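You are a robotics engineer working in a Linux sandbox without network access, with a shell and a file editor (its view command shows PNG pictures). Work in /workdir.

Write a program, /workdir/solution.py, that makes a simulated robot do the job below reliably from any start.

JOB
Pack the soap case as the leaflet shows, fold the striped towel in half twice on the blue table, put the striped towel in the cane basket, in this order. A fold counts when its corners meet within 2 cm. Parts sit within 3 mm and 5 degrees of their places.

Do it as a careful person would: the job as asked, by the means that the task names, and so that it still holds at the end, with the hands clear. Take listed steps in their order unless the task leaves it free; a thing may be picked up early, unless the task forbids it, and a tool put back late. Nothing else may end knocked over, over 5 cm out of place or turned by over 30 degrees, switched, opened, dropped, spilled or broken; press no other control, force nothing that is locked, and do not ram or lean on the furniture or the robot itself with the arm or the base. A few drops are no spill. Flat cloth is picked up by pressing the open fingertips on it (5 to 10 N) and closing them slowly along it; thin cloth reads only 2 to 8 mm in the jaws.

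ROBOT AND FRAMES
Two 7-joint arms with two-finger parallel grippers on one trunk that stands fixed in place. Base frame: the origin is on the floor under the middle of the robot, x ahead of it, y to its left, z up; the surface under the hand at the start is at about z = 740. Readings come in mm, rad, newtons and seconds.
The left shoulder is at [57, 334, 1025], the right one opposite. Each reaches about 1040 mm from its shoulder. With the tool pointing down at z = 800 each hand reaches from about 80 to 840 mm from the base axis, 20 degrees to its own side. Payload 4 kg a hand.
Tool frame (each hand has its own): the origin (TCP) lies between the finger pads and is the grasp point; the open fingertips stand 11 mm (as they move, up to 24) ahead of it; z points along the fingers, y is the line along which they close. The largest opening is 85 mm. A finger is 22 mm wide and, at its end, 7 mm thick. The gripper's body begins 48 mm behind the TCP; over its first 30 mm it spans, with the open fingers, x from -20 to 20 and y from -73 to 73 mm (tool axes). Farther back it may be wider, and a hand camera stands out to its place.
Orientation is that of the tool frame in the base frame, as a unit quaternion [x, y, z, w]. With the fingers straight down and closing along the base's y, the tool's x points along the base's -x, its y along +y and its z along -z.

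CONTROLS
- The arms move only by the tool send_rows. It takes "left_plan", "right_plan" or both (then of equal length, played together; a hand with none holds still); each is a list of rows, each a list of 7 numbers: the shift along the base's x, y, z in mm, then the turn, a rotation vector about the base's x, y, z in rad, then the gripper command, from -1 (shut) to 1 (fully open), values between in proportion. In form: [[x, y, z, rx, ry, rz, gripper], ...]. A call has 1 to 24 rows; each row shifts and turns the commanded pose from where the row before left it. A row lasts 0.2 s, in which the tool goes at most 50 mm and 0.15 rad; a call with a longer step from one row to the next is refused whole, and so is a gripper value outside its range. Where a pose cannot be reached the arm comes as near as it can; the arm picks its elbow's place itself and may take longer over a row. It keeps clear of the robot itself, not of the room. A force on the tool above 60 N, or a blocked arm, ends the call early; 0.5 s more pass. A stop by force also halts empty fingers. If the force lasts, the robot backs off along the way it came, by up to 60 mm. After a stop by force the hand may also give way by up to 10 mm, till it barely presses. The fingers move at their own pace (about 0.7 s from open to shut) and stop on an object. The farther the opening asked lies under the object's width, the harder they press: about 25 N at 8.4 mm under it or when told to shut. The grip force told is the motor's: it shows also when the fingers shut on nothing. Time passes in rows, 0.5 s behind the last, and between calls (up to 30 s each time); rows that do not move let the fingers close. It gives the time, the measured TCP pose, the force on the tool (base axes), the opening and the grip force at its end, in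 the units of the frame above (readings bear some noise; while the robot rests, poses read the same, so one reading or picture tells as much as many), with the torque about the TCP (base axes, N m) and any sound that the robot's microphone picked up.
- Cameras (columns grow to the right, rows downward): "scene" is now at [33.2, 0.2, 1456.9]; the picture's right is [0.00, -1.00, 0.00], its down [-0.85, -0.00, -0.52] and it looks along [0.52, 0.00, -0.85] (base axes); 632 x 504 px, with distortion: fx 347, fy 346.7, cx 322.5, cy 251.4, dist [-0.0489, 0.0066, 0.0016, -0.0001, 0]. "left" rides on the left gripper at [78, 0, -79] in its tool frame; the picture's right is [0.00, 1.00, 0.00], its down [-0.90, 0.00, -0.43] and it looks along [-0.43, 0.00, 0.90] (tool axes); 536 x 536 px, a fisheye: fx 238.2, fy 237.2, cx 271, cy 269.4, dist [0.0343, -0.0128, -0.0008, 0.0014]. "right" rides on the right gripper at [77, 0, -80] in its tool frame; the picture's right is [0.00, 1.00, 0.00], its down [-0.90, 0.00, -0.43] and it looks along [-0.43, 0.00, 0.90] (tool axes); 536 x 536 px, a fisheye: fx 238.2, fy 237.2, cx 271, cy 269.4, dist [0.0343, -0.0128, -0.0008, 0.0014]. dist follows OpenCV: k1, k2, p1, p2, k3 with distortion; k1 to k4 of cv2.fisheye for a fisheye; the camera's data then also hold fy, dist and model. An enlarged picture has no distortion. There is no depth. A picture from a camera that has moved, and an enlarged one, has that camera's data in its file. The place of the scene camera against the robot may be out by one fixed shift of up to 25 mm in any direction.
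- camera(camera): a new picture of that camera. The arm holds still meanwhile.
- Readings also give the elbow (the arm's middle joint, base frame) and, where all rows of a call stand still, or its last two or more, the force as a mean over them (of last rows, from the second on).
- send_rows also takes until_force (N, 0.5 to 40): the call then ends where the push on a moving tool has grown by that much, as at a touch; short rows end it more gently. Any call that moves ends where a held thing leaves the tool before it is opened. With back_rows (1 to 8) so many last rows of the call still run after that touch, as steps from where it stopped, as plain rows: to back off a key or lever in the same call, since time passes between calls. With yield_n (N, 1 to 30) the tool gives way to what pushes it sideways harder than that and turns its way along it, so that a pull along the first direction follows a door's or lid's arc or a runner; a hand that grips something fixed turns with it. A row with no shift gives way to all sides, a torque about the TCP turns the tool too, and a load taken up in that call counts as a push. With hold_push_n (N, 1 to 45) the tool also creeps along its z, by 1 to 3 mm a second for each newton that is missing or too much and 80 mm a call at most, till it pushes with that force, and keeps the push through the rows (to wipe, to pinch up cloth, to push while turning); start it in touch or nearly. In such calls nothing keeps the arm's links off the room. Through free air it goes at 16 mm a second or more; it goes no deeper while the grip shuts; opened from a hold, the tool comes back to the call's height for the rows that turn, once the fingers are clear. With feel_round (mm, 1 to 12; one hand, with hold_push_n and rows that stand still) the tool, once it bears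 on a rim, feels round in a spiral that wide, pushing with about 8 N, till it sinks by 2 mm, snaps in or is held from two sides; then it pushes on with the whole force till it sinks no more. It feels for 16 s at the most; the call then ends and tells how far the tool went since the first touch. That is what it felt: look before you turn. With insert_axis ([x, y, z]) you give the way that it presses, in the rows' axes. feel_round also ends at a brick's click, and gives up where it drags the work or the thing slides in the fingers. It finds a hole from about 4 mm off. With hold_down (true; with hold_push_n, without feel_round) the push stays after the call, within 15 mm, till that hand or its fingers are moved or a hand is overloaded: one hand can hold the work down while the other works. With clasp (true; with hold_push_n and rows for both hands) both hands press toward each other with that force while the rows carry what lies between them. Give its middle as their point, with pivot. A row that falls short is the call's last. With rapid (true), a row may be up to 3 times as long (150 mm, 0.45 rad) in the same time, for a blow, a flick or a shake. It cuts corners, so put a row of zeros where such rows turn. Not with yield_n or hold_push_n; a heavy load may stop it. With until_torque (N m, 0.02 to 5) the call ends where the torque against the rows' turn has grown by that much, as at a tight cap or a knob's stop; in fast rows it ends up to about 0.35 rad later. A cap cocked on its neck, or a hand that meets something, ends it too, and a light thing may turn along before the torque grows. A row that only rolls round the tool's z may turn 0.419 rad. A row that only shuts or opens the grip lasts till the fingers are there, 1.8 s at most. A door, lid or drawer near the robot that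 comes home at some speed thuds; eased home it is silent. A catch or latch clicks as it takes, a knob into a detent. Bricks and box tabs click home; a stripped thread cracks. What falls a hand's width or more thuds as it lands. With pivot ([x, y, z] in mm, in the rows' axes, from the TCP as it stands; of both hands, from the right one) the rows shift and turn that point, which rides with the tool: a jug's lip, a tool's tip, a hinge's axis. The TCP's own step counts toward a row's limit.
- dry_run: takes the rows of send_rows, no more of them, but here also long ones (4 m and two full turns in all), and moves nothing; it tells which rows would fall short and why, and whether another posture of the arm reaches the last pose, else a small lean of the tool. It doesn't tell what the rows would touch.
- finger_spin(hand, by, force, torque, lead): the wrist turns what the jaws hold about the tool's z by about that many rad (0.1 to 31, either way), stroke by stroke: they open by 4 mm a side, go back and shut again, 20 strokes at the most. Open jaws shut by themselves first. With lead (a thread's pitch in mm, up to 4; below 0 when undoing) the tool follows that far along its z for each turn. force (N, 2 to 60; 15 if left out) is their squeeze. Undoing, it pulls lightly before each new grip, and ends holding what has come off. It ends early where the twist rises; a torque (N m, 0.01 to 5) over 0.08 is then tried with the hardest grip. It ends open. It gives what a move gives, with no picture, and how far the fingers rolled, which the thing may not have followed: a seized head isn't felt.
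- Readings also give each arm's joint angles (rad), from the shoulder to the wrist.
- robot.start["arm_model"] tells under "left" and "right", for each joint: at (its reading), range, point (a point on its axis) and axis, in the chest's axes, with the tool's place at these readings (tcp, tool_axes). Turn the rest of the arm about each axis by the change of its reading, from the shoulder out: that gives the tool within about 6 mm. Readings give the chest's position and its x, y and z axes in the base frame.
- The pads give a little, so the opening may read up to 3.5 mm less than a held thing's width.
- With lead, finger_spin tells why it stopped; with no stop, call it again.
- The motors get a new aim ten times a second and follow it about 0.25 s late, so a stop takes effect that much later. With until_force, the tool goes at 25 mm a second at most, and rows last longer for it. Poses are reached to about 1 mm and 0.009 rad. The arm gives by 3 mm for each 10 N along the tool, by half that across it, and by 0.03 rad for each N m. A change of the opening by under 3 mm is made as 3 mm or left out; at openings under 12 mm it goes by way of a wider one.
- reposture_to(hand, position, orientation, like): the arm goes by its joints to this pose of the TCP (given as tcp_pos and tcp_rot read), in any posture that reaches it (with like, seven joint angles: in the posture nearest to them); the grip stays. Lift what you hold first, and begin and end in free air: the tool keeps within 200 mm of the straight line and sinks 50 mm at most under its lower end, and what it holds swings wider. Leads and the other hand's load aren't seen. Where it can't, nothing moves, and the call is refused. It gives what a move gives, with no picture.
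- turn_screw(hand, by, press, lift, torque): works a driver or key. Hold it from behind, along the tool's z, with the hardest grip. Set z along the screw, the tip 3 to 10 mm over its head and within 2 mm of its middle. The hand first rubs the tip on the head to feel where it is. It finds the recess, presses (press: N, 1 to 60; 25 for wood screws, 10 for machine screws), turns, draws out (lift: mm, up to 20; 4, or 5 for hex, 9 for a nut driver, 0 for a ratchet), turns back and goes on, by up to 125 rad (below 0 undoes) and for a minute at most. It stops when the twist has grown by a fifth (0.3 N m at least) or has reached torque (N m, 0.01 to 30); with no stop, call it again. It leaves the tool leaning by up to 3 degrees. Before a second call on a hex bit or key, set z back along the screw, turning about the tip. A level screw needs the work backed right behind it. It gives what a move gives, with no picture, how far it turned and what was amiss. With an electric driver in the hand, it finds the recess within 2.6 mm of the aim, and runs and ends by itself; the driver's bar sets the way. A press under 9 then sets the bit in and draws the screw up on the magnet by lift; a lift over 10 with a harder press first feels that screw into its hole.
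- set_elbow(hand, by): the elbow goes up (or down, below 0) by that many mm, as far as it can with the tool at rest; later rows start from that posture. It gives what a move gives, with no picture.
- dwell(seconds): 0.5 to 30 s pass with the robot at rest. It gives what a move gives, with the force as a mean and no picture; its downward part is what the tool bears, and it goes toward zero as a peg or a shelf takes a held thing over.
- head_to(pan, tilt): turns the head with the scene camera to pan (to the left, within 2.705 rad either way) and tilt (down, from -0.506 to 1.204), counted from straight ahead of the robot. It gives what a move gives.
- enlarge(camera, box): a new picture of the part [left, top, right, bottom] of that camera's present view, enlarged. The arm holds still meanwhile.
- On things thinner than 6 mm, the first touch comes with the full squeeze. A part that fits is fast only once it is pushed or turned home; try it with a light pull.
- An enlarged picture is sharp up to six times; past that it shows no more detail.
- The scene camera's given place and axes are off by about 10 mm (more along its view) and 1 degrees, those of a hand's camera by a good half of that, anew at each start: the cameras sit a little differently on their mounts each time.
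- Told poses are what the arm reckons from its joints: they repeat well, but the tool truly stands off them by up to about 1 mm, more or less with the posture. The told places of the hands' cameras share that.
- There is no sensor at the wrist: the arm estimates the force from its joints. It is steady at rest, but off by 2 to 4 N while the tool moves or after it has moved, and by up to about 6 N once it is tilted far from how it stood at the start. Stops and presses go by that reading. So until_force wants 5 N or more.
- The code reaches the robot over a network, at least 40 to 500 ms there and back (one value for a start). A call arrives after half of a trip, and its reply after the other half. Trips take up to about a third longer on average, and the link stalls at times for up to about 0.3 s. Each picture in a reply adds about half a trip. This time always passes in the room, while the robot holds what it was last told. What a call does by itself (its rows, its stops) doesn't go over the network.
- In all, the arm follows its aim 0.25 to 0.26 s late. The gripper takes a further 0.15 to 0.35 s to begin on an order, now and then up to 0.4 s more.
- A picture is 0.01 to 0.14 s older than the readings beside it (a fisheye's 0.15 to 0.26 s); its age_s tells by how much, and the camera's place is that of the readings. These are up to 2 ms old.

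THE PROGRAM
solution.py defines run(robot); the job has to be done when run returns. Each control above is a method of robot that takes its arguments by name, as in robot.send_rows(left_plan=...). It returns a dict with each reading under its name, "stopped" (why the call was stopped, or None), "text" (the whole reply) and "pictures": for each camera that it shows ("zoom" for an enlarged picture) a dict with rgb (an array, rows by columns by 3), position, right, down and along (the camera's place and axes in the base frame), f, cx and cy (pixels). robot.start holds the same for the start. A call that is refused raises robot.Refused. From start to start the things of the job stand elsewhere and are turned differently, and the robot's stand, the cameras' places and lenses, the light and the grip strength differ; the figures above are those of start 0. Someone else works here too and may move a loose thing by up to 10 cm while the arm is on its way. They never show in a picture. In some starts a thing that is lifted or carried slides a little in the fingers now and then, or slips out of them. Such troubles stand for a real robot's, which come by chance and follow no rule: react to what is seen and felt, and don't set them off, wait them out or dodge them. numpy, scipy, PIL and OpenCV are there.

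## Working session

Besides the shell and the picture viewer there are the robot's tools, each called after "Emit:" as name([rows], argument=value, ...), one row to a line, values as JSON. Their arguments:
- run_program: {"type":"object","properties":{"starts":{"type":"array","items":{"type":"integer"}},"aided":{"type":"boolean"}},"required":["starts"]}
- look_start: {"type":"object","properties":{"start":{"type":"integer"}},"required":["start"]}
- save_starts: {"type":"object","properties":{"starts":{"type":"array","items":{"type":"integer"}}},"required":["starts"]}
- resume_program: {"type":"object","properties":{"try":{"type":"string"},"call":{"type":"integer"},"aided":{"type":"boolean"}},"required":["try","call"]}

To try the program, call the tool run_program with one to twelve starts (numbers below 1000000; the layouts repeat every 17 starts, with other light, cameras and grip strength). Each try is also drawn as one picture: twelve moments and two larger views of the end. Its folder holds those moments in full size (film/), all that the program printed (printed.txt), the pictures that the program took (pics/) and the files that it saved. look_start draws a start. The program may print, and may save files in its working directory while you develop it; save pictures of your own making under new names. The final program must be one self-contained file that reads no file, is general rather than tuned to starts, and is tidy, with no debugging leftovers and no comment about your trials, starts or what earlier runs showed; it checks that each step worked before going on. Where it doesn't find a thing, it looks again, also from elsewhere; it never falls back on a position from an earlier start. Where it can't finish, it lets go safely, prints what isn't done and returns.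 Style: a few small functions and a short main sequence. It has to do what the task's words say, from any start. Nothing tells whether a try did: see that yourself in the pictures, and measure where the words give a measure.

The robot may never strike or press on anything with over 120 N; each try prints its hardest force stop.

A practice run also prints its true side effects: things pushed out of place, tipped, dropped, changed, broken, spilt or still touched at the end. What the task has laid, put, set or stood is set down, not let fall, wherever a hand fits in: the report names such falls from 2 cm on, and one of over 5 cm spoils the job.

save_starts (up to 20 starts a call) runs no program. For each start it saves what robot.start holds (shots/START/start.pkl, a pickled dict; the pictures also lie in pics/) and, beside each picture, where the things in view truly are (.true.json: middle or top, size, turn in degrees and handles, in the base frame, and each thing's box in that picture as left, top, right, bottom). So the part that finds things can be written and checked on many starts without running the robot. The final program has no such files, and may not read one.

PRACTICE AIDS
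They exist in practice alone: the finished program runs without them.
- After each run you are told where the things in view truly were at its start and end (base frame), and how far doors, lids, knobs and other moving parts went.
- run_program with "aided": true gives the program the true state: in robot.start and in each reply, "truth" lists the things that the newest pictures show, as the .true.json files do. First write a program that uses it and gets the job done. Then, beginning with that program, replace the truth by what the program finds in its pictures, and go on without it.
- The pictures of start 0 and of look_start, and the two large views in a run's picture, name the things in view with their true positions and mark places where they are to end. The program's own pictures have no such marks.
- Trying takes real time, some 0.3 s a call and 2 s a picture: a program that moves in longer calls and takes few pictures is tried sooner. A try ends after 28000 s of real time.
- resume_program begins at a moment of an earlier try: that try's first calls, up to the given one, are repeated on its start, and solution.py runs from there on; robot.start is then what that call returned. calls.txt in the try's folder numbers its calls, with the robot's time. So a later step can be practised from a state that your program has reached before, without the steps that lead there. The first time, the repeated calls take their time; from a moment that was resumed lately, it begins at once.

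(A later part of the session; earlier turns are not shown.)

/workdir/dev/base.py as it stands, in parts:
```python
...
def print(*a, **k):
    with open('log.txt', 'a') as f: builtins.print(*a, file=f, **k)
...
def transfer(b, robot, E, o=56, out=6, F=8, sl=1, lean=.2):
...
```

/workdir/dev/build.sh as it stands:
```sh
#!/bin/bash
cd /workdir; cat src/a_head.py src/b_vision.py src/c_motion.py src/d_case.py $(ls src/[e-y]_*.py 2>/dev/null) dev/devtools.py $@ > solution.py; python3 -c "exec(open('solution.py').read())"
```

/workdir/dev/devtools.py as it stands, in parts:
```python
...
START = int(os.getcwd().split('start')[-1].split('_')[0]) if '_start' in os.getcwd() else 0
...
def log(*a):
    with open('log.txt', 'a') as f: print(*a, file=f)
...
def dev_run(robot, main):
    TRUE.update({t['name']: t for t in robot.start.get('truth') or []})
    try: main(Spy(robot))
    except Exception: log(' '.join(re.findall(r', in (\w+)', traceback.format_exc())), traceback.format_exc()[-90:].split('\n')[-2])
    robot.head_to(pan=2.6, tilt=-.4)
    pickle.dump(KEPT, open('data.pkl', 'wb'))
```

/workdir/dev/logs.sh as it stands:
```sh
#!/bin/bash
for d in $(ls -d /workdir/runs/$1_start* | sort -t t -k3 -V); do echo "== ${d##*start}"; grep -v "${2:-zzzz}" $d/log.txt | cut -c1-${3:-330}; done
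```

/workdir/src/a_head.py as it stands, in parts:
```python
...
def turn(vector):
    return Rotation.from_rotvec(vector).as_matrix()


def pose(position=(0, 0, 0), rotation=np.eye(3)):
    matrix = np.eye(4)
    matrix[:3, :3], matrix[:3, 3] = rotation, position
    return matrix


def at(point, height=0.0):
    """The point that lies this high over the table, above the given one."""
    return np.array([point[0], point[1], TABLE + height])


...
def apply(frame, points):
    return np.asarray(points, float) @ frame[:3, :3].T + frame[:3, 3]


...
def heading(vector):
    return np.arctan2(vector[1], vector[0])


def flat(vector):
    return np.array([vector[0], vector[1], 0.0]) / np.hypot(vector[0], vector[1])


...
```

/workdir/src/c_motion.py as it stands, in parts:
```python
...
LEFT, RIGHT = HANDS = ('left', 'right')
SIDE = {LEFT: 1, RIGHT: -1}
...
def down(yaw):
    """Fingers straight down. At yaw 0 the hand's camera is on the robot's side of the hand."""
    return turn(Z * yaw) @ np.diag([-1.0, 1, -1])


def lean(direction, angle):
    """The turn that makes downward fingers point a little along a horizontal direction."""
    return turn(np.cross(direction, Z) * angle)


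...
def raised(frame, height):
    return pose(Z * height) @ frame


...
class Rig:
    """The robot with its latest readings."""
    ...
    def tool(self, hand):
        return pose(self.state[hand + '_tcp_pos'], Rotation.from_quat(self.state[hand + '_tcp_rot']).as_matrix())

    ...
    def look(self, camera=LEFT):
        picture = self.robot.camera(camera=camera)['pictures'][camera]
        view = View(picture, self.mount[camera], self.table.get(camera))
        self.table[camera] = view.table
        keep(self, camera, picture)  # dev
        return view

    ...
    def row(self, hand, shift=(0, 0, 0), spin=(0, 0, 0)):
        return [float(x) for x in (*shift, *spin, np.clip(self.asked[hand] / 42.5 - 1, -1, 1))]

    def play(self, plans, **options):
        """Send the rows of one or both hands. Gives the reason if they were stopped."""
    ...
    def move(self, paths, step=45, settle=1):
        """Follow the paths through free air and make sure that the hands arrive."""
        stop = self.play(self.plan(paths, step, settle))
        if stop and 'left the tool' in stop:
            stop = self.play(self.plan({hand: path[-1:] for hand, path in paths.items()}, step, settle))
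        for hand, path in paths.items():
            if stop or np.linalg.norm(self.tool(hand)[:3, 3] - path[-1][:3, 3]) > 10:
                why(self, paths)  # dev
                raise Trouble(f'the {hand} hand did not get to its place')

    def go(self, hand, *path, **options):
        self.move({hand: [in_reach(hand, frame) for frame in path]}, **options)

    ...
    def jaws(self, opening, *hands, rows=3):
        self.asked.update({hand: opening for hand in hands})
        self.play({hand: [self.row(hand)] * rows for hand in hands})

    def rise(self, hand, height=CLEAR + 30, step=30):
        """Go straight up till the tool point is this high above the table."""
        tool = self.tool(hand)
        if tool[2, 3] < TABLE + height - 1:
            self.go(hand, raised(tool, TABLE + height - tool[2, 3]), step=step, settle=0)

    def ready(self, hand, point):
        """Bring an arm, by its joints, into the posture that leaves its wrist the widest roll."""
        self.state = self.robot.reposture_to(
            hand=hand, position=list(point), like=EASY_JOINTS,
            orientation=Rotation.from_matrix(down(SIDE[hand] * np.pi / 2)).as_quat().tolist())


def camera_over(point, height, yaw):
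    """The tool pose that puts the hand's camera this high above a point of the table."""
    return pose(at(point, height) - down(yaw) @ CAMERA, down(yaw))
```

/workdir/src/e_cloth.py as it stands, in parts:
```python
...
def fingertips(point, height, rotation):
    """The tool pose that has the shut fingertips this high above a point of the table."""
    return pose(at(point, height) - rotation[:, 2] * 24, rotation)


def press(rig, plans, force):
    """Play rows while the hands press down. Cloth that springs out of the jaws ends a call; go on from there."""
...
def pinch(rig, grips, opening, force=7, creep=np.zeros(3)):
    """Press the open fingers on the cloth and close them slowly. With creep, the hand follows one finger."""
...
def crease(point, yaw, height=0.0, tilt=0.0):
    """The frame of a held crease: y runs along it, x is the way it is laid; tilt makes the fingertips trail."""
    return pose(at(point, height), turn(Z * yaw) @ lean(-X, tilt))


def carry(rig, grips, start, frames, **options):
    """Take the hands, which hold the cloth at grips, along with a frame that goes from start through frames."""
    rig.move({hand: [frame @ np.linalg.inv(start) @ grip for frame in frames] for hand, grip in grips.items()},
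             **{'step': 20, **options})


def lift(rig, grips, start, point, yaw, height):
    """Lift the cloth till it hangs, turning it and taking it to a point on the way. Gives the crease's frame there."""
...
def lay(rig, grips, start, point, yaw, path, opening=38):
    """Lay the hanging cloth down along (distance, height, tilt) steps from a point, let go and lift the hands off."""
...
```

Emit:
run_program(starts=[1224,1248,1269,1276,1295,1309,1331,1351,1366,1388,1395,1421], aided=true)

```text
start 1224: the program ran to its end; ended at 84 s after 36 calls; force stops 0; side effects: none; picture: runs/040_start1224/film.png
truly, at the start (base frame, mm): copper soap case middle [551.0, 253.0, 756.0], turned -86.0 degrees; soap strainer middle [434.0, 226.0, 761.0], turned -87.0 degrees; laurel soap middle [609.0, 495.0, 757.0], turned 88.0 degrees; rose soap middle [688.0, 474.0, 757.0], turned 161.0 degrees; pumice stone middle [716.0, 380.0, 757.0], turned -65.0 degrees; henna pot middle [366.0, 207.0, 757.0], turned 81.0 degrees; copper case lid middle [733.0, 247.0, 769.0], turned -90.0 degrees; striped towel middle [547.0, -65.0, 741.0], its own corners [[410.0, 145.0, 748.0], [401.0, -255.0, 741.0], [678.0, -271.0, 741.0], [686.0, 130.0, 741.0]], 100% lying open; blue table top [700.0, -20.0, 740.0], turned -90.0 degrees; hamam basket top [604.0, -418.0, 745.0], turned -89.0 degrees
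truly, at the end (base frame, mm): copper soap case middle [551.0, 253.0, 756.0], turned -86.0 degrees; soap strainer middle [434.0, 226.0, 761.0], turned -87.0 degrees; laurel soap middle [609.0, 495.0, 757.0], turned 88.0 degrees; rose soap middle [688.0, 474.0, 757.0], turned 161.0 degrees; henna pot middle [366.0, 207.0, 757.0], turned 81.0 degrees; copper case lid middle [733.0, 247.0, 769.0], turned -90.0 degrees; striped towel middle [524.0, -32.0, 746.0], its own corners [[453.0, 80.0, 741.0], [437.0, 43.0, 741.0], [456.0, 46.0, 741.0], [484.0, 69.0, 741.0]], 30% lying open; blue table top [700.0, -20.0, 740.0], turned -90.0 degrees; cane basket middle [604.0, -418.0, 760.0], turned -89.0 degrees; leaflet middle [904.0, 197.0, 873.0], turned -87.0 degrees

start 1248: the program ran to its end; ended at 94 s after 35 calls; force stops 0; side effects: none; picture: runs/040_start1248/film.png
truly, at the start (base frame, mm): copper soap case middle [597.0, 359.0, 756.0], turned -86.0 degrees; soap strainer middle [480.0, 360.0, 761.0], turned -109.0 degrees; laurel soap middle [562.0, 544.0, 757.0], turned 179.0 degrees; rose soap middle [734.0, 557.0, 757.0], turned 60.0 degrees; pumice stone middle [446.0, 528.0, 757.0], turned 8.0 degrees; henna pot middle [625.0, 553.0, 757.0], turned -151.0 degrees; copper case lid middle [732.0, 356.0, 769.0], turned -109.0 degrees; striped towel middle [600.0, 1.0, 741.0], its own corners [[441.0, 198.0, 741.0], [473.0, -202.0, 741.0], [750.0, -191.0, 741.0], [718.0, 209.0, 741.0]], 100% lying open; blue table top [750.0, 30.0, 740.0], turned -90.0 degrees; hamam basket top [680.0, -337.0, 745.0], turned -94.0 degrees
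truly, at the end (base frame, mm): copper soap case middle [597.0, 359.0, 756.0], turned -86.0 degrees; soap strainer middle [480.0, 360.0, 761.0], turned -109.0 degrees; copper case lid middle [732.0, 356.0, 769.0], turned -109.0 degrees; striped towel middle [583.0, 1.0, 745.0], its own corners [[521.0, -106.0, 741.0], [520.0, -89.0, 743.0], [517.0, -94.0, 744.0], [531.0, -98.0, 746.0]], 27% lying open; blue table top [750.0, 30.0, 740.0], turned -90.0 degrees; cane basket middle [680.0, -337.0, 760.0], turned -94.0 degrees; leaflet middle [939.0, 376.0, 873.0], turned -97.0 degrees

start 1269: the program ran to its end; ended at 100 s after 37 calls; force stops 0; side effects: none; picture: runs/040_start1269/film.png
truly, at the start (base frame, mm): copper soap case middle [589.0, 248.0, 756.0], turned -75.0 degrees; soap strainer middle [430.0, 254.0, 761.0], turned -122.0 degrees; laurel soap middle [397.0, 443.0, 757.0], turned -2.0 degrees; rose soap middle [580.0, 443.0, 757.0], turned -36.0 degrees; pumice stone middle [678.0, 500.0, 757.0], turned -173.0 degrees; henna pot middle [515.0, 385.0, 757.0], turned -86.0 degrees; copper case lid middle [729.0, 295.0, 769.0], turned 95.0 degrees; striped towel middle [579.0, -69.0, 741.0], its own corners [[418.0, 126.0, 741.0], [455.0, -274.0, 741.0], [731.0, -259.0, 741.0], [693.0, 139.0, 741.0]], 100% lying open; blue table top [700.0, -20.0, 740.0], turned -90.0 degrees; hamam basket top [614.0, -440.0, 745.0], turned -117.0 degrees; cane basket middle [614.0, -440.0, 760.0], turned -117.0 degrees
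truly, at the end (base frame, mm): copper soap case middle [589.0, 248.0, 756.0], turned -75.0 degrees; soap strainer middle [430.0, 254.0, 761.0], turned -122.0 degrees; rose soap middle [580.0, 443.0, 757.0], turned -36.0 degrees; henna pot middle [515.0, 385.0, 757.0], turned -86.0 degrees; copper case lid middle [729.0, 295.0, 769.0], turned 95.0 degrees; striped towel middle [511.0, -62.0, 749.0], its own corners [[450.0, 71.0, 741.0], [380.0, -101.0, 742.0], [550.0, -80.0, 741.0], [486.0, 67.0, 741.0]], 37% lying open; blue table top [700.0, -20.0, 740.0], turned -90.0 degrees; cane basket middle [614.0, -440.0, 760.0], turned -117.0 degrees; leaflet middle [918.0, 185.0, 873.0], turned -89.0 degrees

start 1276: the program ran to its end; ended at 77 s after 31 calls; force stops 1, the hardest at 60 N; side effects: hamam towel is still touched; picture: runs/040_start1276/film.png
truly, at the start (base frame, mm): copper soap case middle [564.0, 273.0, 756.0], turned -94.0 degrees; soap strainer middle [435.0, 306.0, 761.0], turned -103.0 degrees; laurel soap middle [773.0, 286.0, 757.0], turned 14.0 degrees; rose soap middle [566.0, 430.0, 757.0], turned -101.0 degrees; pumice stone middle [734.0, 440.0, 757.0], turned 49.0 degrees; henna pot middle [675.0, 502.0, 757.0], turned -1.0 degrees; copper case lid middle [678.0, 273.0, 769.0], turned -85.0 degrees; striped towel middle [596.0, -67.0, 741.0], its own corners [[427.0, 121.0, 741.0], [480.0, -276.0, 741.0], [756.0, -250.0, 741.0], [703.0, 147.0, 741.0]], 100% lying open; blue table top [700.0, -20.0, 740.0], turned -90.0 degrees; hamam basket top [542.0, -417.0, 745.0], turned -85.0 degrees; cane basket middle [542.0, -417.0, 760.0], turned -85.0 degrees
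truly, at the end (base frame, mm): copper soap case middle [564.0, 273.0, 756.0], turned -94.0 degrees; soap strainer middle [435.0, 306.0, 761.0], turned -103.0 degrees; laurel soap middle [773.0, 286.0, 757.0], turned 14.0 degrees; rose soap middle [566.0, 430.0, 757.0], turned -101.0 degrees; pumice stone middle [734.0, 440.0, 757.0], turned 49.0 degrees; copper case lid middle [678.0, 273.0, 769.0], turned -85.0 degrees; striped towel middle [512.0, -42.0, 761.0], its own corners [[446.0, -162.0, 742.0], [446.0, -146.0, 741.0], [397.0, 3.0, 741.0], [399.0, -13.0, 743.0]], 33% lying open; blue table top [700.0, -20.0, 740.0], turned -90.0 degrees; cane basket middle [542.0, -417.0, 760.0], turned -85.0 degrees; leaflet middle [914.0, 295.0, 873.0], turned -92.0 degrees

start 1295: the program ran to its end; ended at 22 s after 7 calls; force stops 0; side effects: none; picture: runs/040_start1295/film.png
truly, at the start (base frame, mm): copper soap case middle [598.0, 331.0, 756.0], turned -93.0 degrees; soap strainer middle [463.0, 303.0, 761.0], turned 115.0 degrees; laurel soap middle [531.0, 466.0, 757.0], turned -72.0 degrees; rose soap middle [513.0, 555.0, 757.0], turned -40.0 degrees; pumice stone middle [610.0, 552.0, 757.0], turned 90.0 degrees; henna pot middle [443.0, 484.0, 757.0], turned 111.0 degrees; copper case lid middle [746.0, 337.0, 769.0], turned -100.0 degrees; striped towel middle [653.0, -6.0, 741.0], its own corners [[502.0, 197.0, 741.0], [518.0, -204.0, 741.0], [796.0, -203.0, 741.0], [779.0, 198.0, 741.0]], 100% lying open; blue table top [750.0, 30.0, 740.0], turned -90.0 degrees; hamam basket top [573.0, -345.0, 745.0], turned -84.0 degrees; leaflet middle [922.0, 396.0, 873.0], turned -91.0 degrees; cane basket middle [573.0,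 -345.0, 760.0], turned -84.0 degrees
truly, at the end (base frame, mm): copper soap case middle [598.0, 331.0, 756.0], turned -93.0 degrees; soap strainer middle [463.0, 303.0, 761.0], turned 115.0 degrees; laurel soap middle [531.0, 466.0, 757.0], turned -72.0 degrees; rose soap middle [513.0, 555.0, 757.0], turned -40.0 degrees; pumice stone middle [610.0, 552.0, 757.0], turned 90.0 degrees; henna pot middle [443.0, 484.0, 757.0], turned 111.0 degrees; copper case lid middle [746.0, 337.0, 769.0], turned -100.0 degrees; striped towel middle [653.0, -6.0, 741.0], its own corners [[502.0, 197.0, 741.0], [518.0, -204.0, 741.0], [796.0, -203.0, 741.0], [779.0, 198.0, 741.0]], 100% lying open; blue table top [750.0, 30.0, 740.0], turned -90.0 degrees; hamam basket top [573.0, -345.0, 745.0], turned -84.0 degrees; cane basket middle [573.0, -345.0, 760.0], turned -84.0 degrees; leaflet middle [922.0, 396.0, 873.0], turned -91.0 degrees

start 1309: the program ran to its end; ended at 104 s after 38 calls; force stops 0; side effects: none; picture: runs/040_start1309/film.png
truly, at the start (base frame, mm): copper soap case middle [551.0, 253.0, 756.0], turned -86.0 degrees; soap strainer middle [434.0, 226.0, 761.0], turned -87.0 degrees; laurel soap middle [609.0, 495.0, 757.0], turned 88.0 degrees; rose soap middle [688.0, 474.0, 757.0], turned 161.0 degrees; pumice stone middle [716.0, 380.0, 757.0], turned -65.0 degrees; henna pot middle [366.0, 207.0, 757.0], turned 81.0 degrees; copper case lid middle [733.0, 247.0, 769.0], turned -90.0 degrees; striped towel middle [547.0, -65.0, 741.0], its own corners [[410.0, 145.0, 748.0], [401.0, -255.0, 741.0], [678.0, -271.0, 741.0], [686.0, 130.0, 741.0]], 100% lying open; blue table top [700.0, -20.0, 740.0], turned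 -90.0 degrees; hamam basket top [604.0, -418.0, 745.0], turned -89.0 degrees; cane basket middle [604.0, -418.0, 760.0], turned -89.0 degrees
truly, at the end (base frame, mm): copper soap case middle [551.0, 253.0, 756.0], turned -86.0 degrees; soap strainer middle [434.0, 226.0, 761.0], turned -87.0 degrees; henna pot middle [366.0, 207.0, 757.0], turned 81.0 degrees; copper case lid middle [733.0, 247.0, 769.0], turned -90.0 degrees; striped towel middle [519.0, -53.0, 749.0], its own corners [[482.0, -188.0, 741.0], [515.0, -80.0, 741.0], [392.0, -22.0, 741.0], [487.0, -167.0, 743.0]], 36% lying open; blue table top [700.0, -20.0, 740.0], turned -90.0 degrees; hamam basket top [604.0, -418.0, 745.0], turned -89.0 degrees; cane basket middle [604.0, -418.0, 760.0], turned -89.0 degrees; leaflet middle [904.0, 197.0, 873.0], turned -87.0 degrees

start 1331: the program ran to its end; ended at 44 s after 18 calls; force stops 0; side effects: none; picture: runs/040_start1331/film.png
truly, at the start (base frame, mm): copper soap case middle [550.0, 194.0, 756.0], turned 87.0 degrees; soap strainer middle [416.0, 240.0, 761.0], turned -97.0 degrees; laurel soap middle [443.0, 425.0, 757.0], turned -107.0 degrees; rose soap middle [628.0, 340.0, 757.0], turned -164.0 degrees; pumice stone middle [716.0, 350.0, 757.0], turned -43.0 degrees; henna pot middle [512.0, 373.0, 757.0], turned 172.0 degrees; copper case lid middle [685.0, 169.0, 769.0], turned -70.0 degrees; striped towel middle [536.0, -146.0, 741.0], its own corners [[374.0, 48.0, 741.0], [412.0, -351.0, 741.0], [689.0, -335.0, 741.0], [649.0, 63.0, 741.0]], 100% lying open; blue table top [700.0, -120.0, 740.0], turned -90.0 degrees; hamam basket top [624.0, -521.0, 745.0], turned -67.0 degrees; cane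 basket middle [624.0, -521.0, 760.0], turned -67.0 degrees
truly, at the end (base frame, mm): copper soap case middle [550.0, 194.0, 756.0], turned 87.0 degrees; soap strainer middle [416.0, 240.0, 761.0], turned -97.0 degrees; laurel soap middle [443.0, 425.0, 757.0], turned -107.0 degrees; rose soap middle [628.0, 340.0, 757.0], turned -164.0 degrees; pumice stone middle [716.0, 350.0, 757.0], turned -43.0 degrees; henna pot middle [512.0, 373.0, 757.0], turned 172.0 degrees; copper case lid middle [685.0, 169.0, 769.0], turned -70.0 degrees; striped towel middle [514.0, -118.0, 742.0], its own corners [[379.0, -236.0, 742.0], [389.0, -225.0, 741.0], [461.0, 43.0, 741.0], [455.0, 29.0, 743.0]], 54% lying open; blue table top [700.0, -120.0, 740.0], turned -90.0 degrees; cane basket middle [624.0, -521.0, 760.0], turned -67.0 degrees; leaflet middle [906.0, 73.0, 873.0], turned -97.0 degrees

start 1351: the program ran to its end; ended at 100 s after 40 calls; force stops 0; side effects: hamam towel is still touched; picture: runs/040_start1351/film.png
truly, at the start (base frame, mm): copper soap case middle [539.0, 154.0, 756.0], turned -87.0 degrees; soap strainer middle [435.0, 165.0, 761.0], turned -97.0 degrees; laurel soap middle [749.0, 412.0, 757.0], turned -21.0 degrees; rose soap middle [605.0, 386.0, 757.0], turned 101.0 degrees; pumice stone middle [540.0, 321.0, 757.0], turned -22.0 degrees; henna pot middle [666.0, 334.0, 757.0], turned 7.0 degrees; copper case lid middle [674.0, 178.0, 769.0], turned -83.0 degrees; striped towel middle [560.0, -150.0, 741.0], its own corners [[393.0, 40.0, 741.0], [441.0, -358.0, 741.0], [718.0, -335.0, 741.0], [669.0, 62.0, 741.0]], 100% lying open; blue table top [700.0, -120.0, 740.0], turned -90.0 degrees;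 hamam basket top [580.0, -533.0, 745.0], turned -73.0 degrees; leaflet middle [882.0, 112.0, 873.0], turned -97.0 degrees
truly, at the end (base frame, mm): copper soap case middle [539.0, 154.0, 756.0], turned -87.0 degrees; soap strainer middle [435.0, 165.0, 761.0], turned -97.0 degrees; laurel soap middle [749.0, 412.0, 757.0], turned -21.0 degrees; pumice stone middle [540.0, 321.0, 757.0], turned -22.0 degrees; henna pot middle [666.0, 334.0, 757.0], turned 7.0 degrees; copper case lid middle [674.0, 178.0, 769.0], turned -83.0 degrees; striped towel middle [520.0, -139.0, 749.0], its own corners [[475.0, -270.0, 741.0], [530.0, -162.0, 742.0], [390.0, -105.0, 741.0], [486.0, -248.0, 743.0]], 34% lying open; blue table top [700.0, -120.0, 740.0], turned -90.0 degrees; cane basket middle [580.0, -533.0, 760.0], turned -73.0 degrees; leaflet middle [882.0, 112.0, 873.0], turned -97.0 degrees

start 1366: the program ran to its end; ended at 93 s after 37 calls; force stops 0; side effects: none; picture: runs/040_start1366/film.png
truly, at the start (base frame, mm): copper soap case middle [564.0, 241.0, 756.0], turned -85.0 degrees; soap strainer middle [410.0, 264.0, 761.0], turned -81.0 degrees; laurel soap middle [719.0, 509.0, 757.0], turned 87.0 degrees; rose soap middle [678.0, 423.0, 757.0], turned 146.0 degrees; pumice stone middle [522.0, 395.0, 757.0], turned 14.0 degrees; henna pot middle [439.0, 457.0, 757.0], turned 161.0 degrees; copper case lid middle [727.0, 264.0, 769.0], turned -77.0 degrees; striped towel middle [563.0, -69.0, 741.0], its own corners [[407.0, 130.0, 741.0], [433.0, -270.0, 741.0], [710.0, -263.0, 741.0], [685.0, 137.0, 741.0]], 100% lying open; blue table top [700.0, -20.0, 740.0], turned -90.0 degrees; hamam basket top [618.0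, -430.0, 745.0], turned -64.0 degrees; cane basket middle [618.0, -430.0, 760.0], turned -64.0 degrees
truly, at the end (base frame, mm): copper soap case middle [564.0, 241.0, 756.0], turned -85.0 degrees; soap strainer middle [410.0, 264.0, 761.0], turned -81.0 degrees; pumice stone middle [522.0, 395.0, 757.0], turned 14.0 degrees; henna pot middle [439.0, 457.0, 757.0], turned 161.0 degrees; copper case lid middle [727.0, 264.0, 769.0], turned -77.0 degrees; striped towel middle [495.0, -73.0, 756.0], its own corners [[397.0, -8.0, 741.0], [426.0, -2.0, 749.0], [471.0, 19.0, 741.0], [458.0, 26.0, 742.0]], 18% lying open; blue table top [700.0, -20.0, 740.0], turned -90.0 degrees; cane basket middle [618.0, -430.0, 760.0], turned -64.0 degrees

start 1388: the program ran to its end; ended at 106 s after 38 calls; force stops 0; side effects: none; picture: runs/040_start1388/film.png
truly, at the start (base frame, mm): copper soap case middle [589.0, 248.0, 756.0], turned -75.0 degrees; soap strainer middle [430.0, 254.0, 761.0], turned -122.0 degrees; laurel soap middle [397.0, 443.0, 757.0], turned -2.0 degrees; rose soap middle [580.0, 443.0, 757.0], turned -36.0 degrees; pumice stone middle [678.0, 500.0, 757.0], turned -173.0 degrees; henna pot middle [515.0, 385.0, 757.0], turned -86.0 degrees; copper case lid middle [729.0, 295.0, 769.0], turned 95.0 degrees; striped towel middle [579.0, -69.0, 741.0], its own corners [[418.0, 126.0, 741.0], [455.0, -274.0, 741.0], [731.0, -259.0, 741.0], [693.0, 139.0, 741.0]], 100% lying open; blue table top [700.0, -20.0, 740.0], turned -90.0 degrees; hamam basket top [614.0, -440.0, 745.0], turned -117.0 degrees; cane basket middle [614.0, -440.0, 760.0], turned -117.0 degrees
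truly, at the end (base frame, mm): copper soap case middle [589.0, 248.0, 756.0], turned -75.0 degrees; soap strainer middle [430.0, 254.0, 761.0], turned -122.0 degrees; rose soap middle [580.0, 443.0, 757.0], turned -36.0 degrees; pumice stone middle [678.0, 500.0, 757.0], turned -173.0 degrees; henna pot middle [515.0, 385.0, 757.0], turned -86.0 degrees; copper case lid middle [729.0, 295.0, 769.0], turned 95.0 degrees; striped towel middle [507.0, -8.0, 759.0], its own corners [[547.0, -54.0, 742.0], [535.0, -58.0, 741.0], [405.0, 35.0, 741.0], [428.0, 38.0, 743.0]], 19% lying open; blue table top [700.0, -20.0, 740.0], turned -90.0 degrees; hamam basket top [614.0, -440.0, 745.0], turned -117.0 degrees; cane basket middle [614.0, -440.0, 760.0], turned -117.0 degrees; leaflet middle [918.0, 185.0, 873.0], turned -89.0 degrees

start 1395: the program ran to its end; ended at 103 s after 40 calls; force stops 0; side effects: none; picture: runs/040_start1395/film.png
truly, at the start (base frame, mm): copper soap case middle [564.0, 272.0, 756.0], turned -94.0 degrees; soap strainer middle [435.0, 306.0, 761.0], turned -103.0 degrees; laurel soap middle [773.0, 286.0, 757.0], turned 14.0 degrees; rose soap middle [566.0, 430.0, 757.0], turned -101.0 degrees; pumice stone middle [734.0, 439.0, 757.0], turned 49.0 degrees; henna pot middle [675.0, 502.0, 757.0], turned -1.0 degrees; copper case lid middle [678.0, 273.0, 769.0], turned -85.0 degrees; striped towel middle [596.0, -67.0, 741.0], its own corners [[427.0, 121.0, 741.0], [480.0, -277.0, 741.0], [756.0, -250.0, 741.0], [703.0, 147.0, 741.0]], 100% lying open; blue table top [700.0, -20.0, 740.0], turned -90.0 degrees; hamam basket top [542.0, -418.0, 745.0], turned -85.0 degrees; cane basket middle [542.0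, -418.0, 760.0], turned -85.0 degrees
truly, at the end (base frame, mm): copper soap case middle [564.0, 272.0, 756.0], turned -94.0 degrees; soap strainer middle [435.0, 306.0, 761.0], turned -103.0 degrees; laurel soap middle [773.0, 286.0, 757.0], turned 14.0 degrees; rose soap middle [566.0, 430.0, 757.0], turned -101.0 degrees; pumice stone middle [734.0, 439.0, 757.0], turned 49.0 degrees; copper case lid middle [678.0, 273.0, 769.0], turned -85.0 degrees; striped towel middle [528.0, -26.0, 745.0], its own corners [[443.0, 72.0, 741.0], [461.0, 72.0, 742.0], [466.0, 64.0, 741.0], [490.0, 70.0, 741.0]], 29% lying open; blue table top [700.0, -20.0, 740.0], turned -90.0 degrees; cane basket middle [542.0, -418.0, 760.0], turned -85.0 degrees

start 1421: the program ran to its end; ended at 17 s after 7 calls; force stops 0; side effects: none; picture: runs/040_start1421/film.png
truly, at the start (base frame, mm): copper soap case middle [564.0, 225.0, 756.0], turned -99.0 degrees; soap strainer middle [462.0, 183.0, 761.0], turned -91.0 degrees; laurel soap middle [552.0, 416.0, 757.0], turned 91.0 degrees; rose soap middle [751.0, 453.0, 757.0], turned -118.0 degrees; pumice stone middle [632.0, 416.0, 757.0], turned -154.0 degrees; henna pot middle [432.0, 358.0, 757.0], turned 63.0 degrees; copper case lid middle [709.0, 248.0, 769.0], turned -86.0 degrees; striped towel middle [600.0, -112.0, 741.0], its own corners [[462.0, 100.0, 741.0], [453.0, -301.0, 741.0], [730.0, -318.0, 741.0], [739.0, 83.0, 741.0]], 100% lying open; blue table top [700.0, -70.0, 740.0], turned -90.0 degrees; hamam basket top [562.0, -476.0, 745.0], turned -104.0 degrees
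truly, at the end (base frame, mm): copper soap case middle [564.0, 225.0, 756.0], turned -99.0 degrees; soap strainer middle [462.0, 183.0, 761.0], turned -91.0 degrees; laurel soap middle [552.0, 416.0, 757.0], turned 91.0 degrees; rose soap middle [751.0, 453.0, 757.0], turned -118.0 degrees; pumice stone middle [632.0, 416.0, 757.0], turned -154.0 degrees; henna pot middle [432.0, 358.0, 757.0], turned 63.0 degrees; copper case lid middle [709.0, 248.0, 769.0], turned -86.0 degrees; striped towel middle [600.0, -112.0, 741.0], its own corners [[462.0, 100.0, 741.0], [453.0, -301.0, 741.0], [730.0, -318.0, 741.0], [739.0, 83.0, 741.0]], 100% lying open; blue table top [700.0, -70.0, 740.0], turned -90.0 degrees; hamam basket top [562.0, -476.0, 745.0], turned -104.0 degrees; cane basket middle [562.0, -476.0, 760.0], turned -104.0 degrees; leaflet middle [913.0, 255.0, 873.0], turned -95.0 degrees
```

```bash
cd /workdir && dev/logs.sh 040 "hang1"
```

```text
== 1224
V 0
   pinch (2.5, 30.2) (2.5, 29.6)
   fold1 NL(-7,-146,0) NR(4,-131,0) FR(5,146,0) FL(-2,131,2) at 418,-18 top 16 S 292
   pinch (4.4, 3.5) (2.5, 30.3)
   hang2 NL(-9,3,3) NR(-5,-5,14) FR(0,-6,23) FL(14,7,45) at 412,69 top 156 S 48
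   fold2 NL(-4,20,0) NR(-20,-16,0) FR(-2,-14,0) FL(26,10,0) at 457,59 top 26 S 54
== 1248
V 1
   pinch (2.3, 34.8) (2.3, 34.4)
   fold1 NL(-6,-146,1) NR(5,-131,0) FR(3,145,0) FL(-3,132,2) at 472,-5 top 15 S 291
   pinch (1.5, 28.1) (3.4, 34.8)
   hang2 NL(15,-7,7) NR(3,7,12) FR(-3,2,17) FL(-15,-3,34) at 467,-92 top 157 S 41
  WHY every row is in reach
      right [ 654. -107.  782.] [ 637. -106.  914.] [ 0.3   1.49 -0.39  0.06  0.27  1.92  1.22]
      left [659.  98. 792.] [633.  97. 914.] [ 0.27  1.49 -0.96  0.08  0.76  1.9  -1.95]
dev_run main long2 lay carry move <run_path>.Trouble: the right hand did not get to its place
== 1269
V 2
   pinch (2.4, 34.8) (2.4, 34.7)
   fold1 NL(-5,-145,1) NR(2,-131,0) FR(4,146,0) FL(-1,130,2) at 422,-20 top 14 S 291
   pinch (1.6, 34.5) (2.0, 34.9)
   hang2 NL(-29,77,2) NR(-56,-81,1) FR(104,-70,0) FL(-18,74,33) at 433,-8 top 156 S 198
   fold2 NL(-16,82,0) NR(-86,-90,1) FR(84,-69,0) FL(20,78,0) at 466,-10 top 49 S 199
== 1276
V 3
   pinch (2.5, 20.8) (2.5, 21.9)
   fold1 NL(-3,-146,1) NR(3,-131,0) FR(1,146,0) FL(-1,131,2) at 423,-71 top 14 S 292
   pinch (2.9, 21.6) (4.0, 21.9)
    stop stopped in row 4 (left hand): the force on the tool passed its limit a
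  WHY every row is in reach
      right [411. -72. 822.] [ 412. -171.  904.] [ 0.58  0.6  -0.07  1.85  0.06  0.7  -0.4 ]
      left [603.  -7. 820.] [408.  30. 904.] [ 0.49  1.04 -0.09  0.88  0.03  1.28 -0.84]
dev_run main long2 lift carry move <run_path>.Trouble: the right hand did not get to its place
== 1295
V 4
  WHY every row is in reach
      left [750. 144. 891.] [779. 127. 880.] [ 0.26  1.31 -0.24  0.06  0.23  1.77  0.55]
      right [ 530. -132.  880.] [ 530. -133.  880.] [ 0.21  0.66 -0.31  1.51  0.22  1.    0.16]
dev_run main long1 approach2 move <run_path>.Trouble: the left hand did not get to its place
== 1309
V 5
   pinch (2.5, 29.8) (2.5, 28.6)
   fold1 NL(-6,-146,1) NR(4,-132,0) FR(4,146,0) FL(-2,131,1) at 422,-71 top 15 S 292
   pinch (12.2, 27.0) (6.5, 3.0)
   hang2 NL(-13,-78,19) NR(73,17,1) FR(-32,123,0) FL(-28,-61,33) at 430,-98 top 162 S 203
   fold2 NL(13,-74,0) NR(46,34,0) FR(-77,92,0) FL(18,-53,2) at 469,-114 top 29 S 189
== 1331
V 6
   pinch (2.3, 32.0) (2.3, 32.2)
  WHY every row is in reach
      left [642. -19. 790.] [625. -15. 913.] [ 0.64  1.47  0.27  0.04 -0.05  1.82 -1.9 ]
      right [ 585. -263.  794.] [ 563. -257.  914.] [-0.06  0.88 -0.3   1.41  0.23  0.98  1.04]
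dev_run main long1 lay carry move <run_path>.Trouble: the left hand did not get to its place
== 1351
V 7
   pinch (2.5, 14.0) (2.8, 7.0)
   fold1 NL(-3,-145,1) NR(3,-131,0) FR(-1,145,0) FL(1,131,2) at 422,-157 top 13 S 291
    stop stopped in row 2 (left hand): the held thing left the tool; the comman
   pinch (12.0, 32.9) (6.4, 3.4)
   hang2 NL(-11,-83,23) NR(72,20,1) FR(-44,120,0) FL(-18,-57,39) at 437,-185 top 159 S 207
  WHY every row is in reach
      right [ 608. -245.  780.] [ 590. -246.  914.] [ 0.02  1.13 -0.28  0.91  0.19  1.46  1.33]
      left [588. -66. 776.] [580. -67. 914.] [ 0.53  1.49  0.13  0.06 -0.38  1.85 -2.15]
dev_run main long2 lay carry move <run_path>.Trouble: the right hand did not get to its place
== 1366
V 8
   pinch (2.6, 42.0) (2.6, 42.0)
   fold1 NL(-7,-146,1) NR(0,-132,0) FR(6,146,0) FL(1,132,2) at 422,-20 top 15 S 292
   pinch (0.6, 41.7) (6.1, 5.2)
    stop stopped in row 14 (left hand): the held thing left the tool; the comma
   hang2 NL(-44,-14,0) NR(-16,-7,0) FR(32,5,3) FL(28,15,0) at 429,9 top 155 S 78
   fold2 NL(-41,-17,0) NR(-12,-11,8) FR(33,10,0) FL(20,17,1) at 438,8 top 40 S 79
== 1388
V 9
   pinch (2.4, 27.7) (2.4, 27.6)
   fold1 NL(-6,-146,1) NR(4,-131,0) FR(4,147,0) FL(-2,130,1) at 423,-75 top 16 S 293
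   pinch (0.0, 22.9) (6.7, 3.0)
   hang2 NL(74,-29,1) NR(65,-36,0) FR(-75,37,0) FL(-65,27,2) at 463,-12 top 157 S 163
   fold2 NL(68,-44,1) NR(56,-48,0) FR(-74,45,0) FL(-51,48,2) at 478,-9 top 55 S 168
== 1395
V 10
   pinch (3.5, 4.1) (2.6, 35.8)
   fold1 NL(-4,-146,1) NR(1,-131,0) FR(3,146,0) FL(0,132,2) at 420,-19 top 14 S 292
   pinch (1.6, 36.1) (3.5, 8.0)
   hang2 NL(-9,4,9) NR(-2,2,26) FR(-2,-4,17) FL(13,-2,32) at 407,71 top 159 S 32
   fold2 NL(-22,2,0) NR(-4,2,1) FR(1,-6,0) FL(25,0,0) at 465,69 top 23 S 47
== 1421
V 11
  WHY every row is in reach
      left [710.  30. 887.] [725.  13. 880.] [ 0.43  1.33 -0.25  0.02  0.24  1.78  0.35]
      right [ 478. -231.  880.] [ 477. -231.  880.] [ 0.    0.51 -0.33  1.8   0.21  0.87  0.31]
dev_run main long1 approach2 move <run_path>.Trouble: the left hand did not get to its place
```

```bash
cd /workdir; ls runs/031_start237/pics runs/039_start1105/pics runs/039_start1020/pics runs/033_start543/pics runs/032_start560/pics| grep -v json | tr '\n' ' '
```

```text
runs/031_start237/pics: 000_left.png 000_right.png 000_scene.png 017_scene.png 028_scene.png 029_left.png 033_scene.png 034_left.png  runs/032_start560/pics: 000_left.png 000_right.png 000_scene.png 017_scene.png 032_scene.png 033_left.png 037_scene.png 038_left.png 042_scene.png 043_left.png  runs/033_start543/pics: 000_left.png 000_right.png 000_scene.png 017_scene.png 028_scene.png 029_left.png 036_scene.png 042_left.png 045_scene.png 046_left.png 050_right.png 054_scene.png 055_right.png 056_scene.png  runs/039_start1020/pics: 000_left.png 000_right.png 000_scene.png 004_scene.png 019_scene.png 033_scene.png 040_scene.png 048_scene.png 050_right.png 057_scene.png 058_right.png 059_scene.png  runs/039_start1105/pics: 000_left.png 000_right.png 000_scene.png 004_scene.png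 015_scene.png 025_scene.png 032_scene.png 042_scene.png 044_scene.png 047_scene.png 049_right.png 059_scene.png 060_right.png 061_scene.png 070_scene.png 072_right.png 
```

```bash
cd /workdir && python3 - <<'E'
import cv2, numpy as np
fs=['031_start237/pics/029_left','031_start237/pics/034_left','031_start305/pics/'+sorted(x for x in __import__('os').listdir('runs/031_start305/pics') if 'left.png' in x)[-1][:-4],'031_start339/pics/'+sorted(x for x in __import__('os').listdir('runs/031_start339/pics') if 'left.png' in x)[1][:-4],'031_start339/pics/'+sorted(x for x in __import__('os').listdir('runs/031_start339/pics') if 'left.png' in x)[-1][:-4],'032_start560/pics/043_left']
a=[cv2.resize(cv2.imread(f'runs/{n}.png')[100:400,120:420],(420,420),interpolation=cv2.INTER_CUBIC) for n in fs]
cv2.imwrite('my/a.png', np.vstack([np.hstack(a[:3]),np.hstack(a[3:])]))
E
```

```text
(no output)
```

View /workdir/my/a.png

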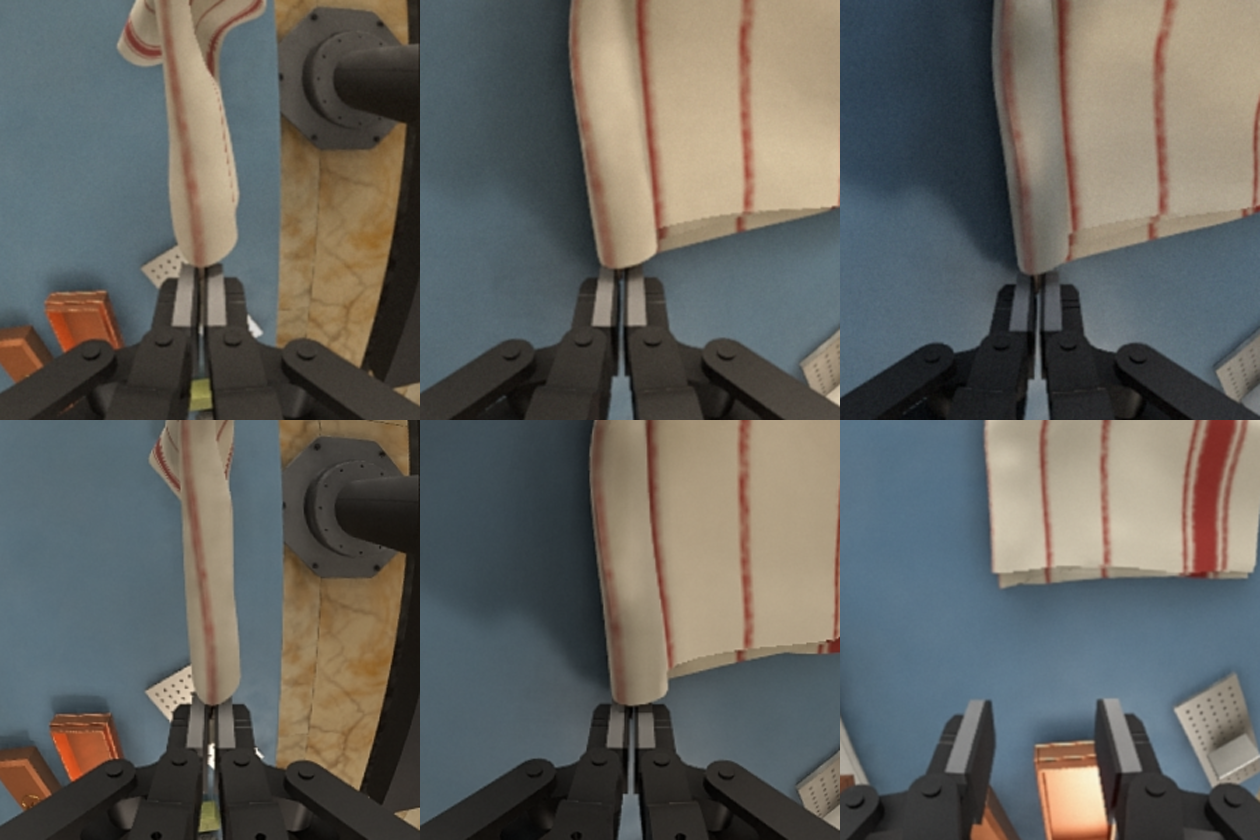

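```bash
cd /workdir
cat > dev/tw.py <<'E'
def truth(rig, name='striped towel'):
    rig.robot.camera(camera='scene'); return TRUE[name]
def corners(rig): return np.array(truth(rig)['own_corners'], float)
def spread(c): return round(max(np.linalg.norm(p-q) for p in c for q in c))
def rel(rig, tag, yaw=0):
    c = corners(rig); t = TRUE['striped towel']; m = c.mean(0); d = turn(Z*yaw)@X; e = np.cross(Z, d)
    log('  ', tag, ' '.join('%s(%d,%d,%d)' % (n, round((p-m)@d), round((p-m)@e), p[2]-741) for n, p in zip(('NL','NR','FR','FL'), c)), 'at %d,%d'%tuple(m[:2]), 'top', int(t['top_z']-741), 'S', spread(c)); return c
def shot(rig, hand, point, height=260, yaw=None):
    rig.go(hand, camera_over(point, height, SIDE[hand]*np.pi/2 if yaw is None else yaw), settle=2); return rig.look(hand)
def home(robot):
    rig = Rig(robot); rig.ready(RIGHT, (480, -300, 1000)); rig.ready(LEFT, (480, 300, 1000)); return rig
def approach(rig, grips):
    rig.move({h: [pose(at(g[:3, 3]+Y*130*SIDE[h], 140), down(2.4*SIDE[h])), pose(at(g[:3, 3]+Y*130*SIDE[h], 140), g[:3, :3])] for h, g in grips.items()}, settle=0)
def axes(c):
    ey = flat(c[0]+c[3]-c[1]-c[2]); ex = np.cross(ey, Z); return ex, ey, heading(ex)
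def short1(rig, edge, psi=-.24, drag=55):
    c = corners(rig); ex, ey, yaw = axes(c); nl, nr, fr, fl = c
    P = {LEFT: (fl+nl)/2-ey*16, RIGHT: (fr+nr)/2+ey*4}
    grips = {h: fingertips(P[h], 0, down(yaw+SIDE[h]*np.pi/2)) for h in HANDS}
    pinch(rig, grips, 50); start = crease((P[LEFT]+P[RIGHT])/2, yaw); to = at((edge+70, start[1, 3]+18))-turn(Z*psi)@X*drag
    rig.move({h: [raised(rig.tool(h), 30)] for h in HANDS}, step=15, settle=0)
    carry(rig, grips, start, [raised(start, 137), crease(to, psi, 137)], settle=3)
    lay(rig, grips, start, to, psi, [(0,132,0),(25,118,0),(55,100,0),(120+drag,9,.12)]); c = rel(rig, 'fold1', psi); return (c, *axes(c))
def short2(rig, c, ex, ey, yaw, tx=127, oh=-.5, ot=-6, lt=.25, ds=4, drag=50):
    M = c.mean(0); A = ex*(((c[0]+c[1])/2)@ex+3.5-2.5-11)+ey*(((c[2]+c[3])/2)@ey+2.5+oh); B = M+ex*tx+ey*ot
    grips = {LEFT: fingertips(A, 0, lean(ex, -.02)@down(yaw+np.pi-.06)), RIGHT: fingertips(B, 0, lean(-ex, lt)@down(yaw-np.pi))}
    approach(rig, grips); pinch(rig, grips, 48); grips[RIGHT] = pose(ex*ds)@grips[RIGHT]
    start = crease((A+B)/2, yaw+np.pi/2); y = M[1]-10; lift(rig, grips, start, (560, y), 0, 205); rel(rig, 'hang2')
    carry(rig, grips, start, [crease((x, y), 0, z, t) for x, z, t in [(655+drag, 200, -.3), (630+drag, 180, -.3), (595+drag, 155, -.3), (470, 11, -.2)]])
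    rig.jaws(38, *HANDS, rows=4); carry(rig, grips, start, [crease((455, y), 0, 31, -.15), crease((470, y), 0, 150)], step=25); return rel(rig, 'fold2')
def basket(rig):
    t = truth(rig, 'hamam basket'); return at(t['top']), np.radians(t['yaw']+90)
def tuck(rig, P, by, o=44, F=6):
    g = {LEFT: fingertips(P, 0, down(np.pi/2))}; pinch(rig, g, o, F); rel(rig, 'took'); t = rig.tool(LEFT)
    rig.move({LEFT: [raised(t, 12), pose(by+Z*12)@t, pose(by+Z*9)@t]}, step=5); rel(rig, 'shifted'); rig.jaws(o+6, LEFT, rows=4); rig.rise(LEFT); return rel(rig, 'free')
def brush(rig, P, by, dz):
    rig.asked[LEFT] = 14; g = fingertips(P, 0, down(np.pi/2)); rig.go(LEFT, raised(g, 75), raised(g, 14)); press(rig, {LEFT: [rig.row(LEFT)]*9}, 6); t = rig.tool(LEFT)
    rig.move({LEFT: [raised(t, 8)]}, settle=3); rig.move({LEFT: [raised(t, dz+2)]}, settle=3); rig.play({LEFT: [rig.row(LEFT, Z*(t[2, 3]+dz-rig.tool(LEFT)[2, 3]))]+[rig.row(LEFT)]*3})
    z1 = rig.tool(LEFT)[2, 3]; rig.play({LEFT: [rig.row(LEFT, by/6)]*6+[rig.row(LEFT)]*2}); log('   brush z', t[2, 3]-764, z1-t[2, 3], rig.tool(LEFT)[2, 3]-t[2, 3]); rig.rise(LEFT); return rel(rig, 'brushed')
def ends(rig, c, o, F, side, inset=8):
    rig.go(LEFT, pose((480, 300, 950), down(1.6)), settle=0)
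    P = c.mean(0)-X*(inset+o/2)-Y*side; grips = {RIGHT: raised(fingertips(P, 0, down(-np.pi/2)), 4)}
    pinch(rig, grips, o, F, -X); rel(rig, 'grasp'); rig.look(RIGHT)
    grips = {RIGHT: rig.tool(RIGHT)}; start = crease(apply(grips[RIGHT], Z*24), 0); p = start[:3, 3]; L = 200-o-inset+10
    C, a = basket(rig); d = turn(Z*a)@X
    carry(rig, grips, start, [crease(p-X*x, 0, z) for x, z in [(0,20),(15,60),(.3*L,.75*L),(.6*L,L+20),(.6*L,L+80)]]); 
    if rel(rig, 'hang3')[:, 2].min() < 790: return
    Q = C+np.cross(Z, d)*(69-side)
    carry(rig, grips, start, [crease(Q-d*115, a, L+70)], step=25, settle=3)
    carry(rig, grips, start, [crease(Q-d*x, a, z) for x, z in [(115, L+30), (85, L-5), (50, L-35), (-25, 30), (-40, 14)]]); rel(rig, 'laid', a); rig.look(RIGHT)
    press(rig, {RIGHT: [rig.row(RIGHT)]*5}, F); rows = []; last = 8
    for w in np.linspace(16, o, 9):
        rig.asked[RIGHT] = w; rows.append(rig.row(RIGHT, d*(w-last)/2)); last = w
    press(rig, {RIGHT: rows+[rig.row(RIGHT)]*2}, F); rig.rise(RIGHT); rel(rig, 'END', a); shot(rig, RIGHT, C)
E
cat > dev/m2.py <<'E'
def main(robot):
    rig = home(robot); V = START//17 % 12; log('V', V); edge = truth(rig, 'blue table')['top'][0]-340
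    c = short2(rig, *short1(rig, edge)); rig.go(RIGHT, pose((480, -330, 950), down(-1.6)), settle=0); shot(rig, LEFT, c.mean(0)-X*90-Y*40)
    if V < 4: c = tuck(rig, c[0]-X*35+Y*1, -Y*[10, 16][V % 2])
    elif V < 8: c = tuck(rig, c[0]-X*35-Y*[20, 55][V//2 % 2], -Y*[10, 16][V % 2], F=5)
    else: c = brush(rig, c[0]-X*30-Y*35, -Y*14, [.3, .8, 1.3, 1.8][V-8])
    shot(rig, LEFT, c.mean(0)-X*90-Y*40)
    ends(rig, c, [68, 58][V % 2], [11, 14][V//2 % 2], [50, 35, 65][V % 3])
def run(robot): dev_run(robot, main)
E
sed -i 's/np.linalg.norm(self.tool(hand)\[:3, 3\] - path\[-1\]\[:3, 3\]) > 10/np.linalg.norm(self.tool(hand)[:3, 3] - path[-1][:3, 3]) > 15/' src/c_motion.py
dev/build.sh dev/tw.py dev/m2.py; python3 -c "
for V,l in enumerate([0,7,11,1,3,0,5,8,6,11,1,10]): print(1428+V*17+l, end=', ')"
```

```text
1428, 1452, 1473, 1480, 1499, 1513, 1535, 1555, 1570, 1592, 1599, 1625, 
```

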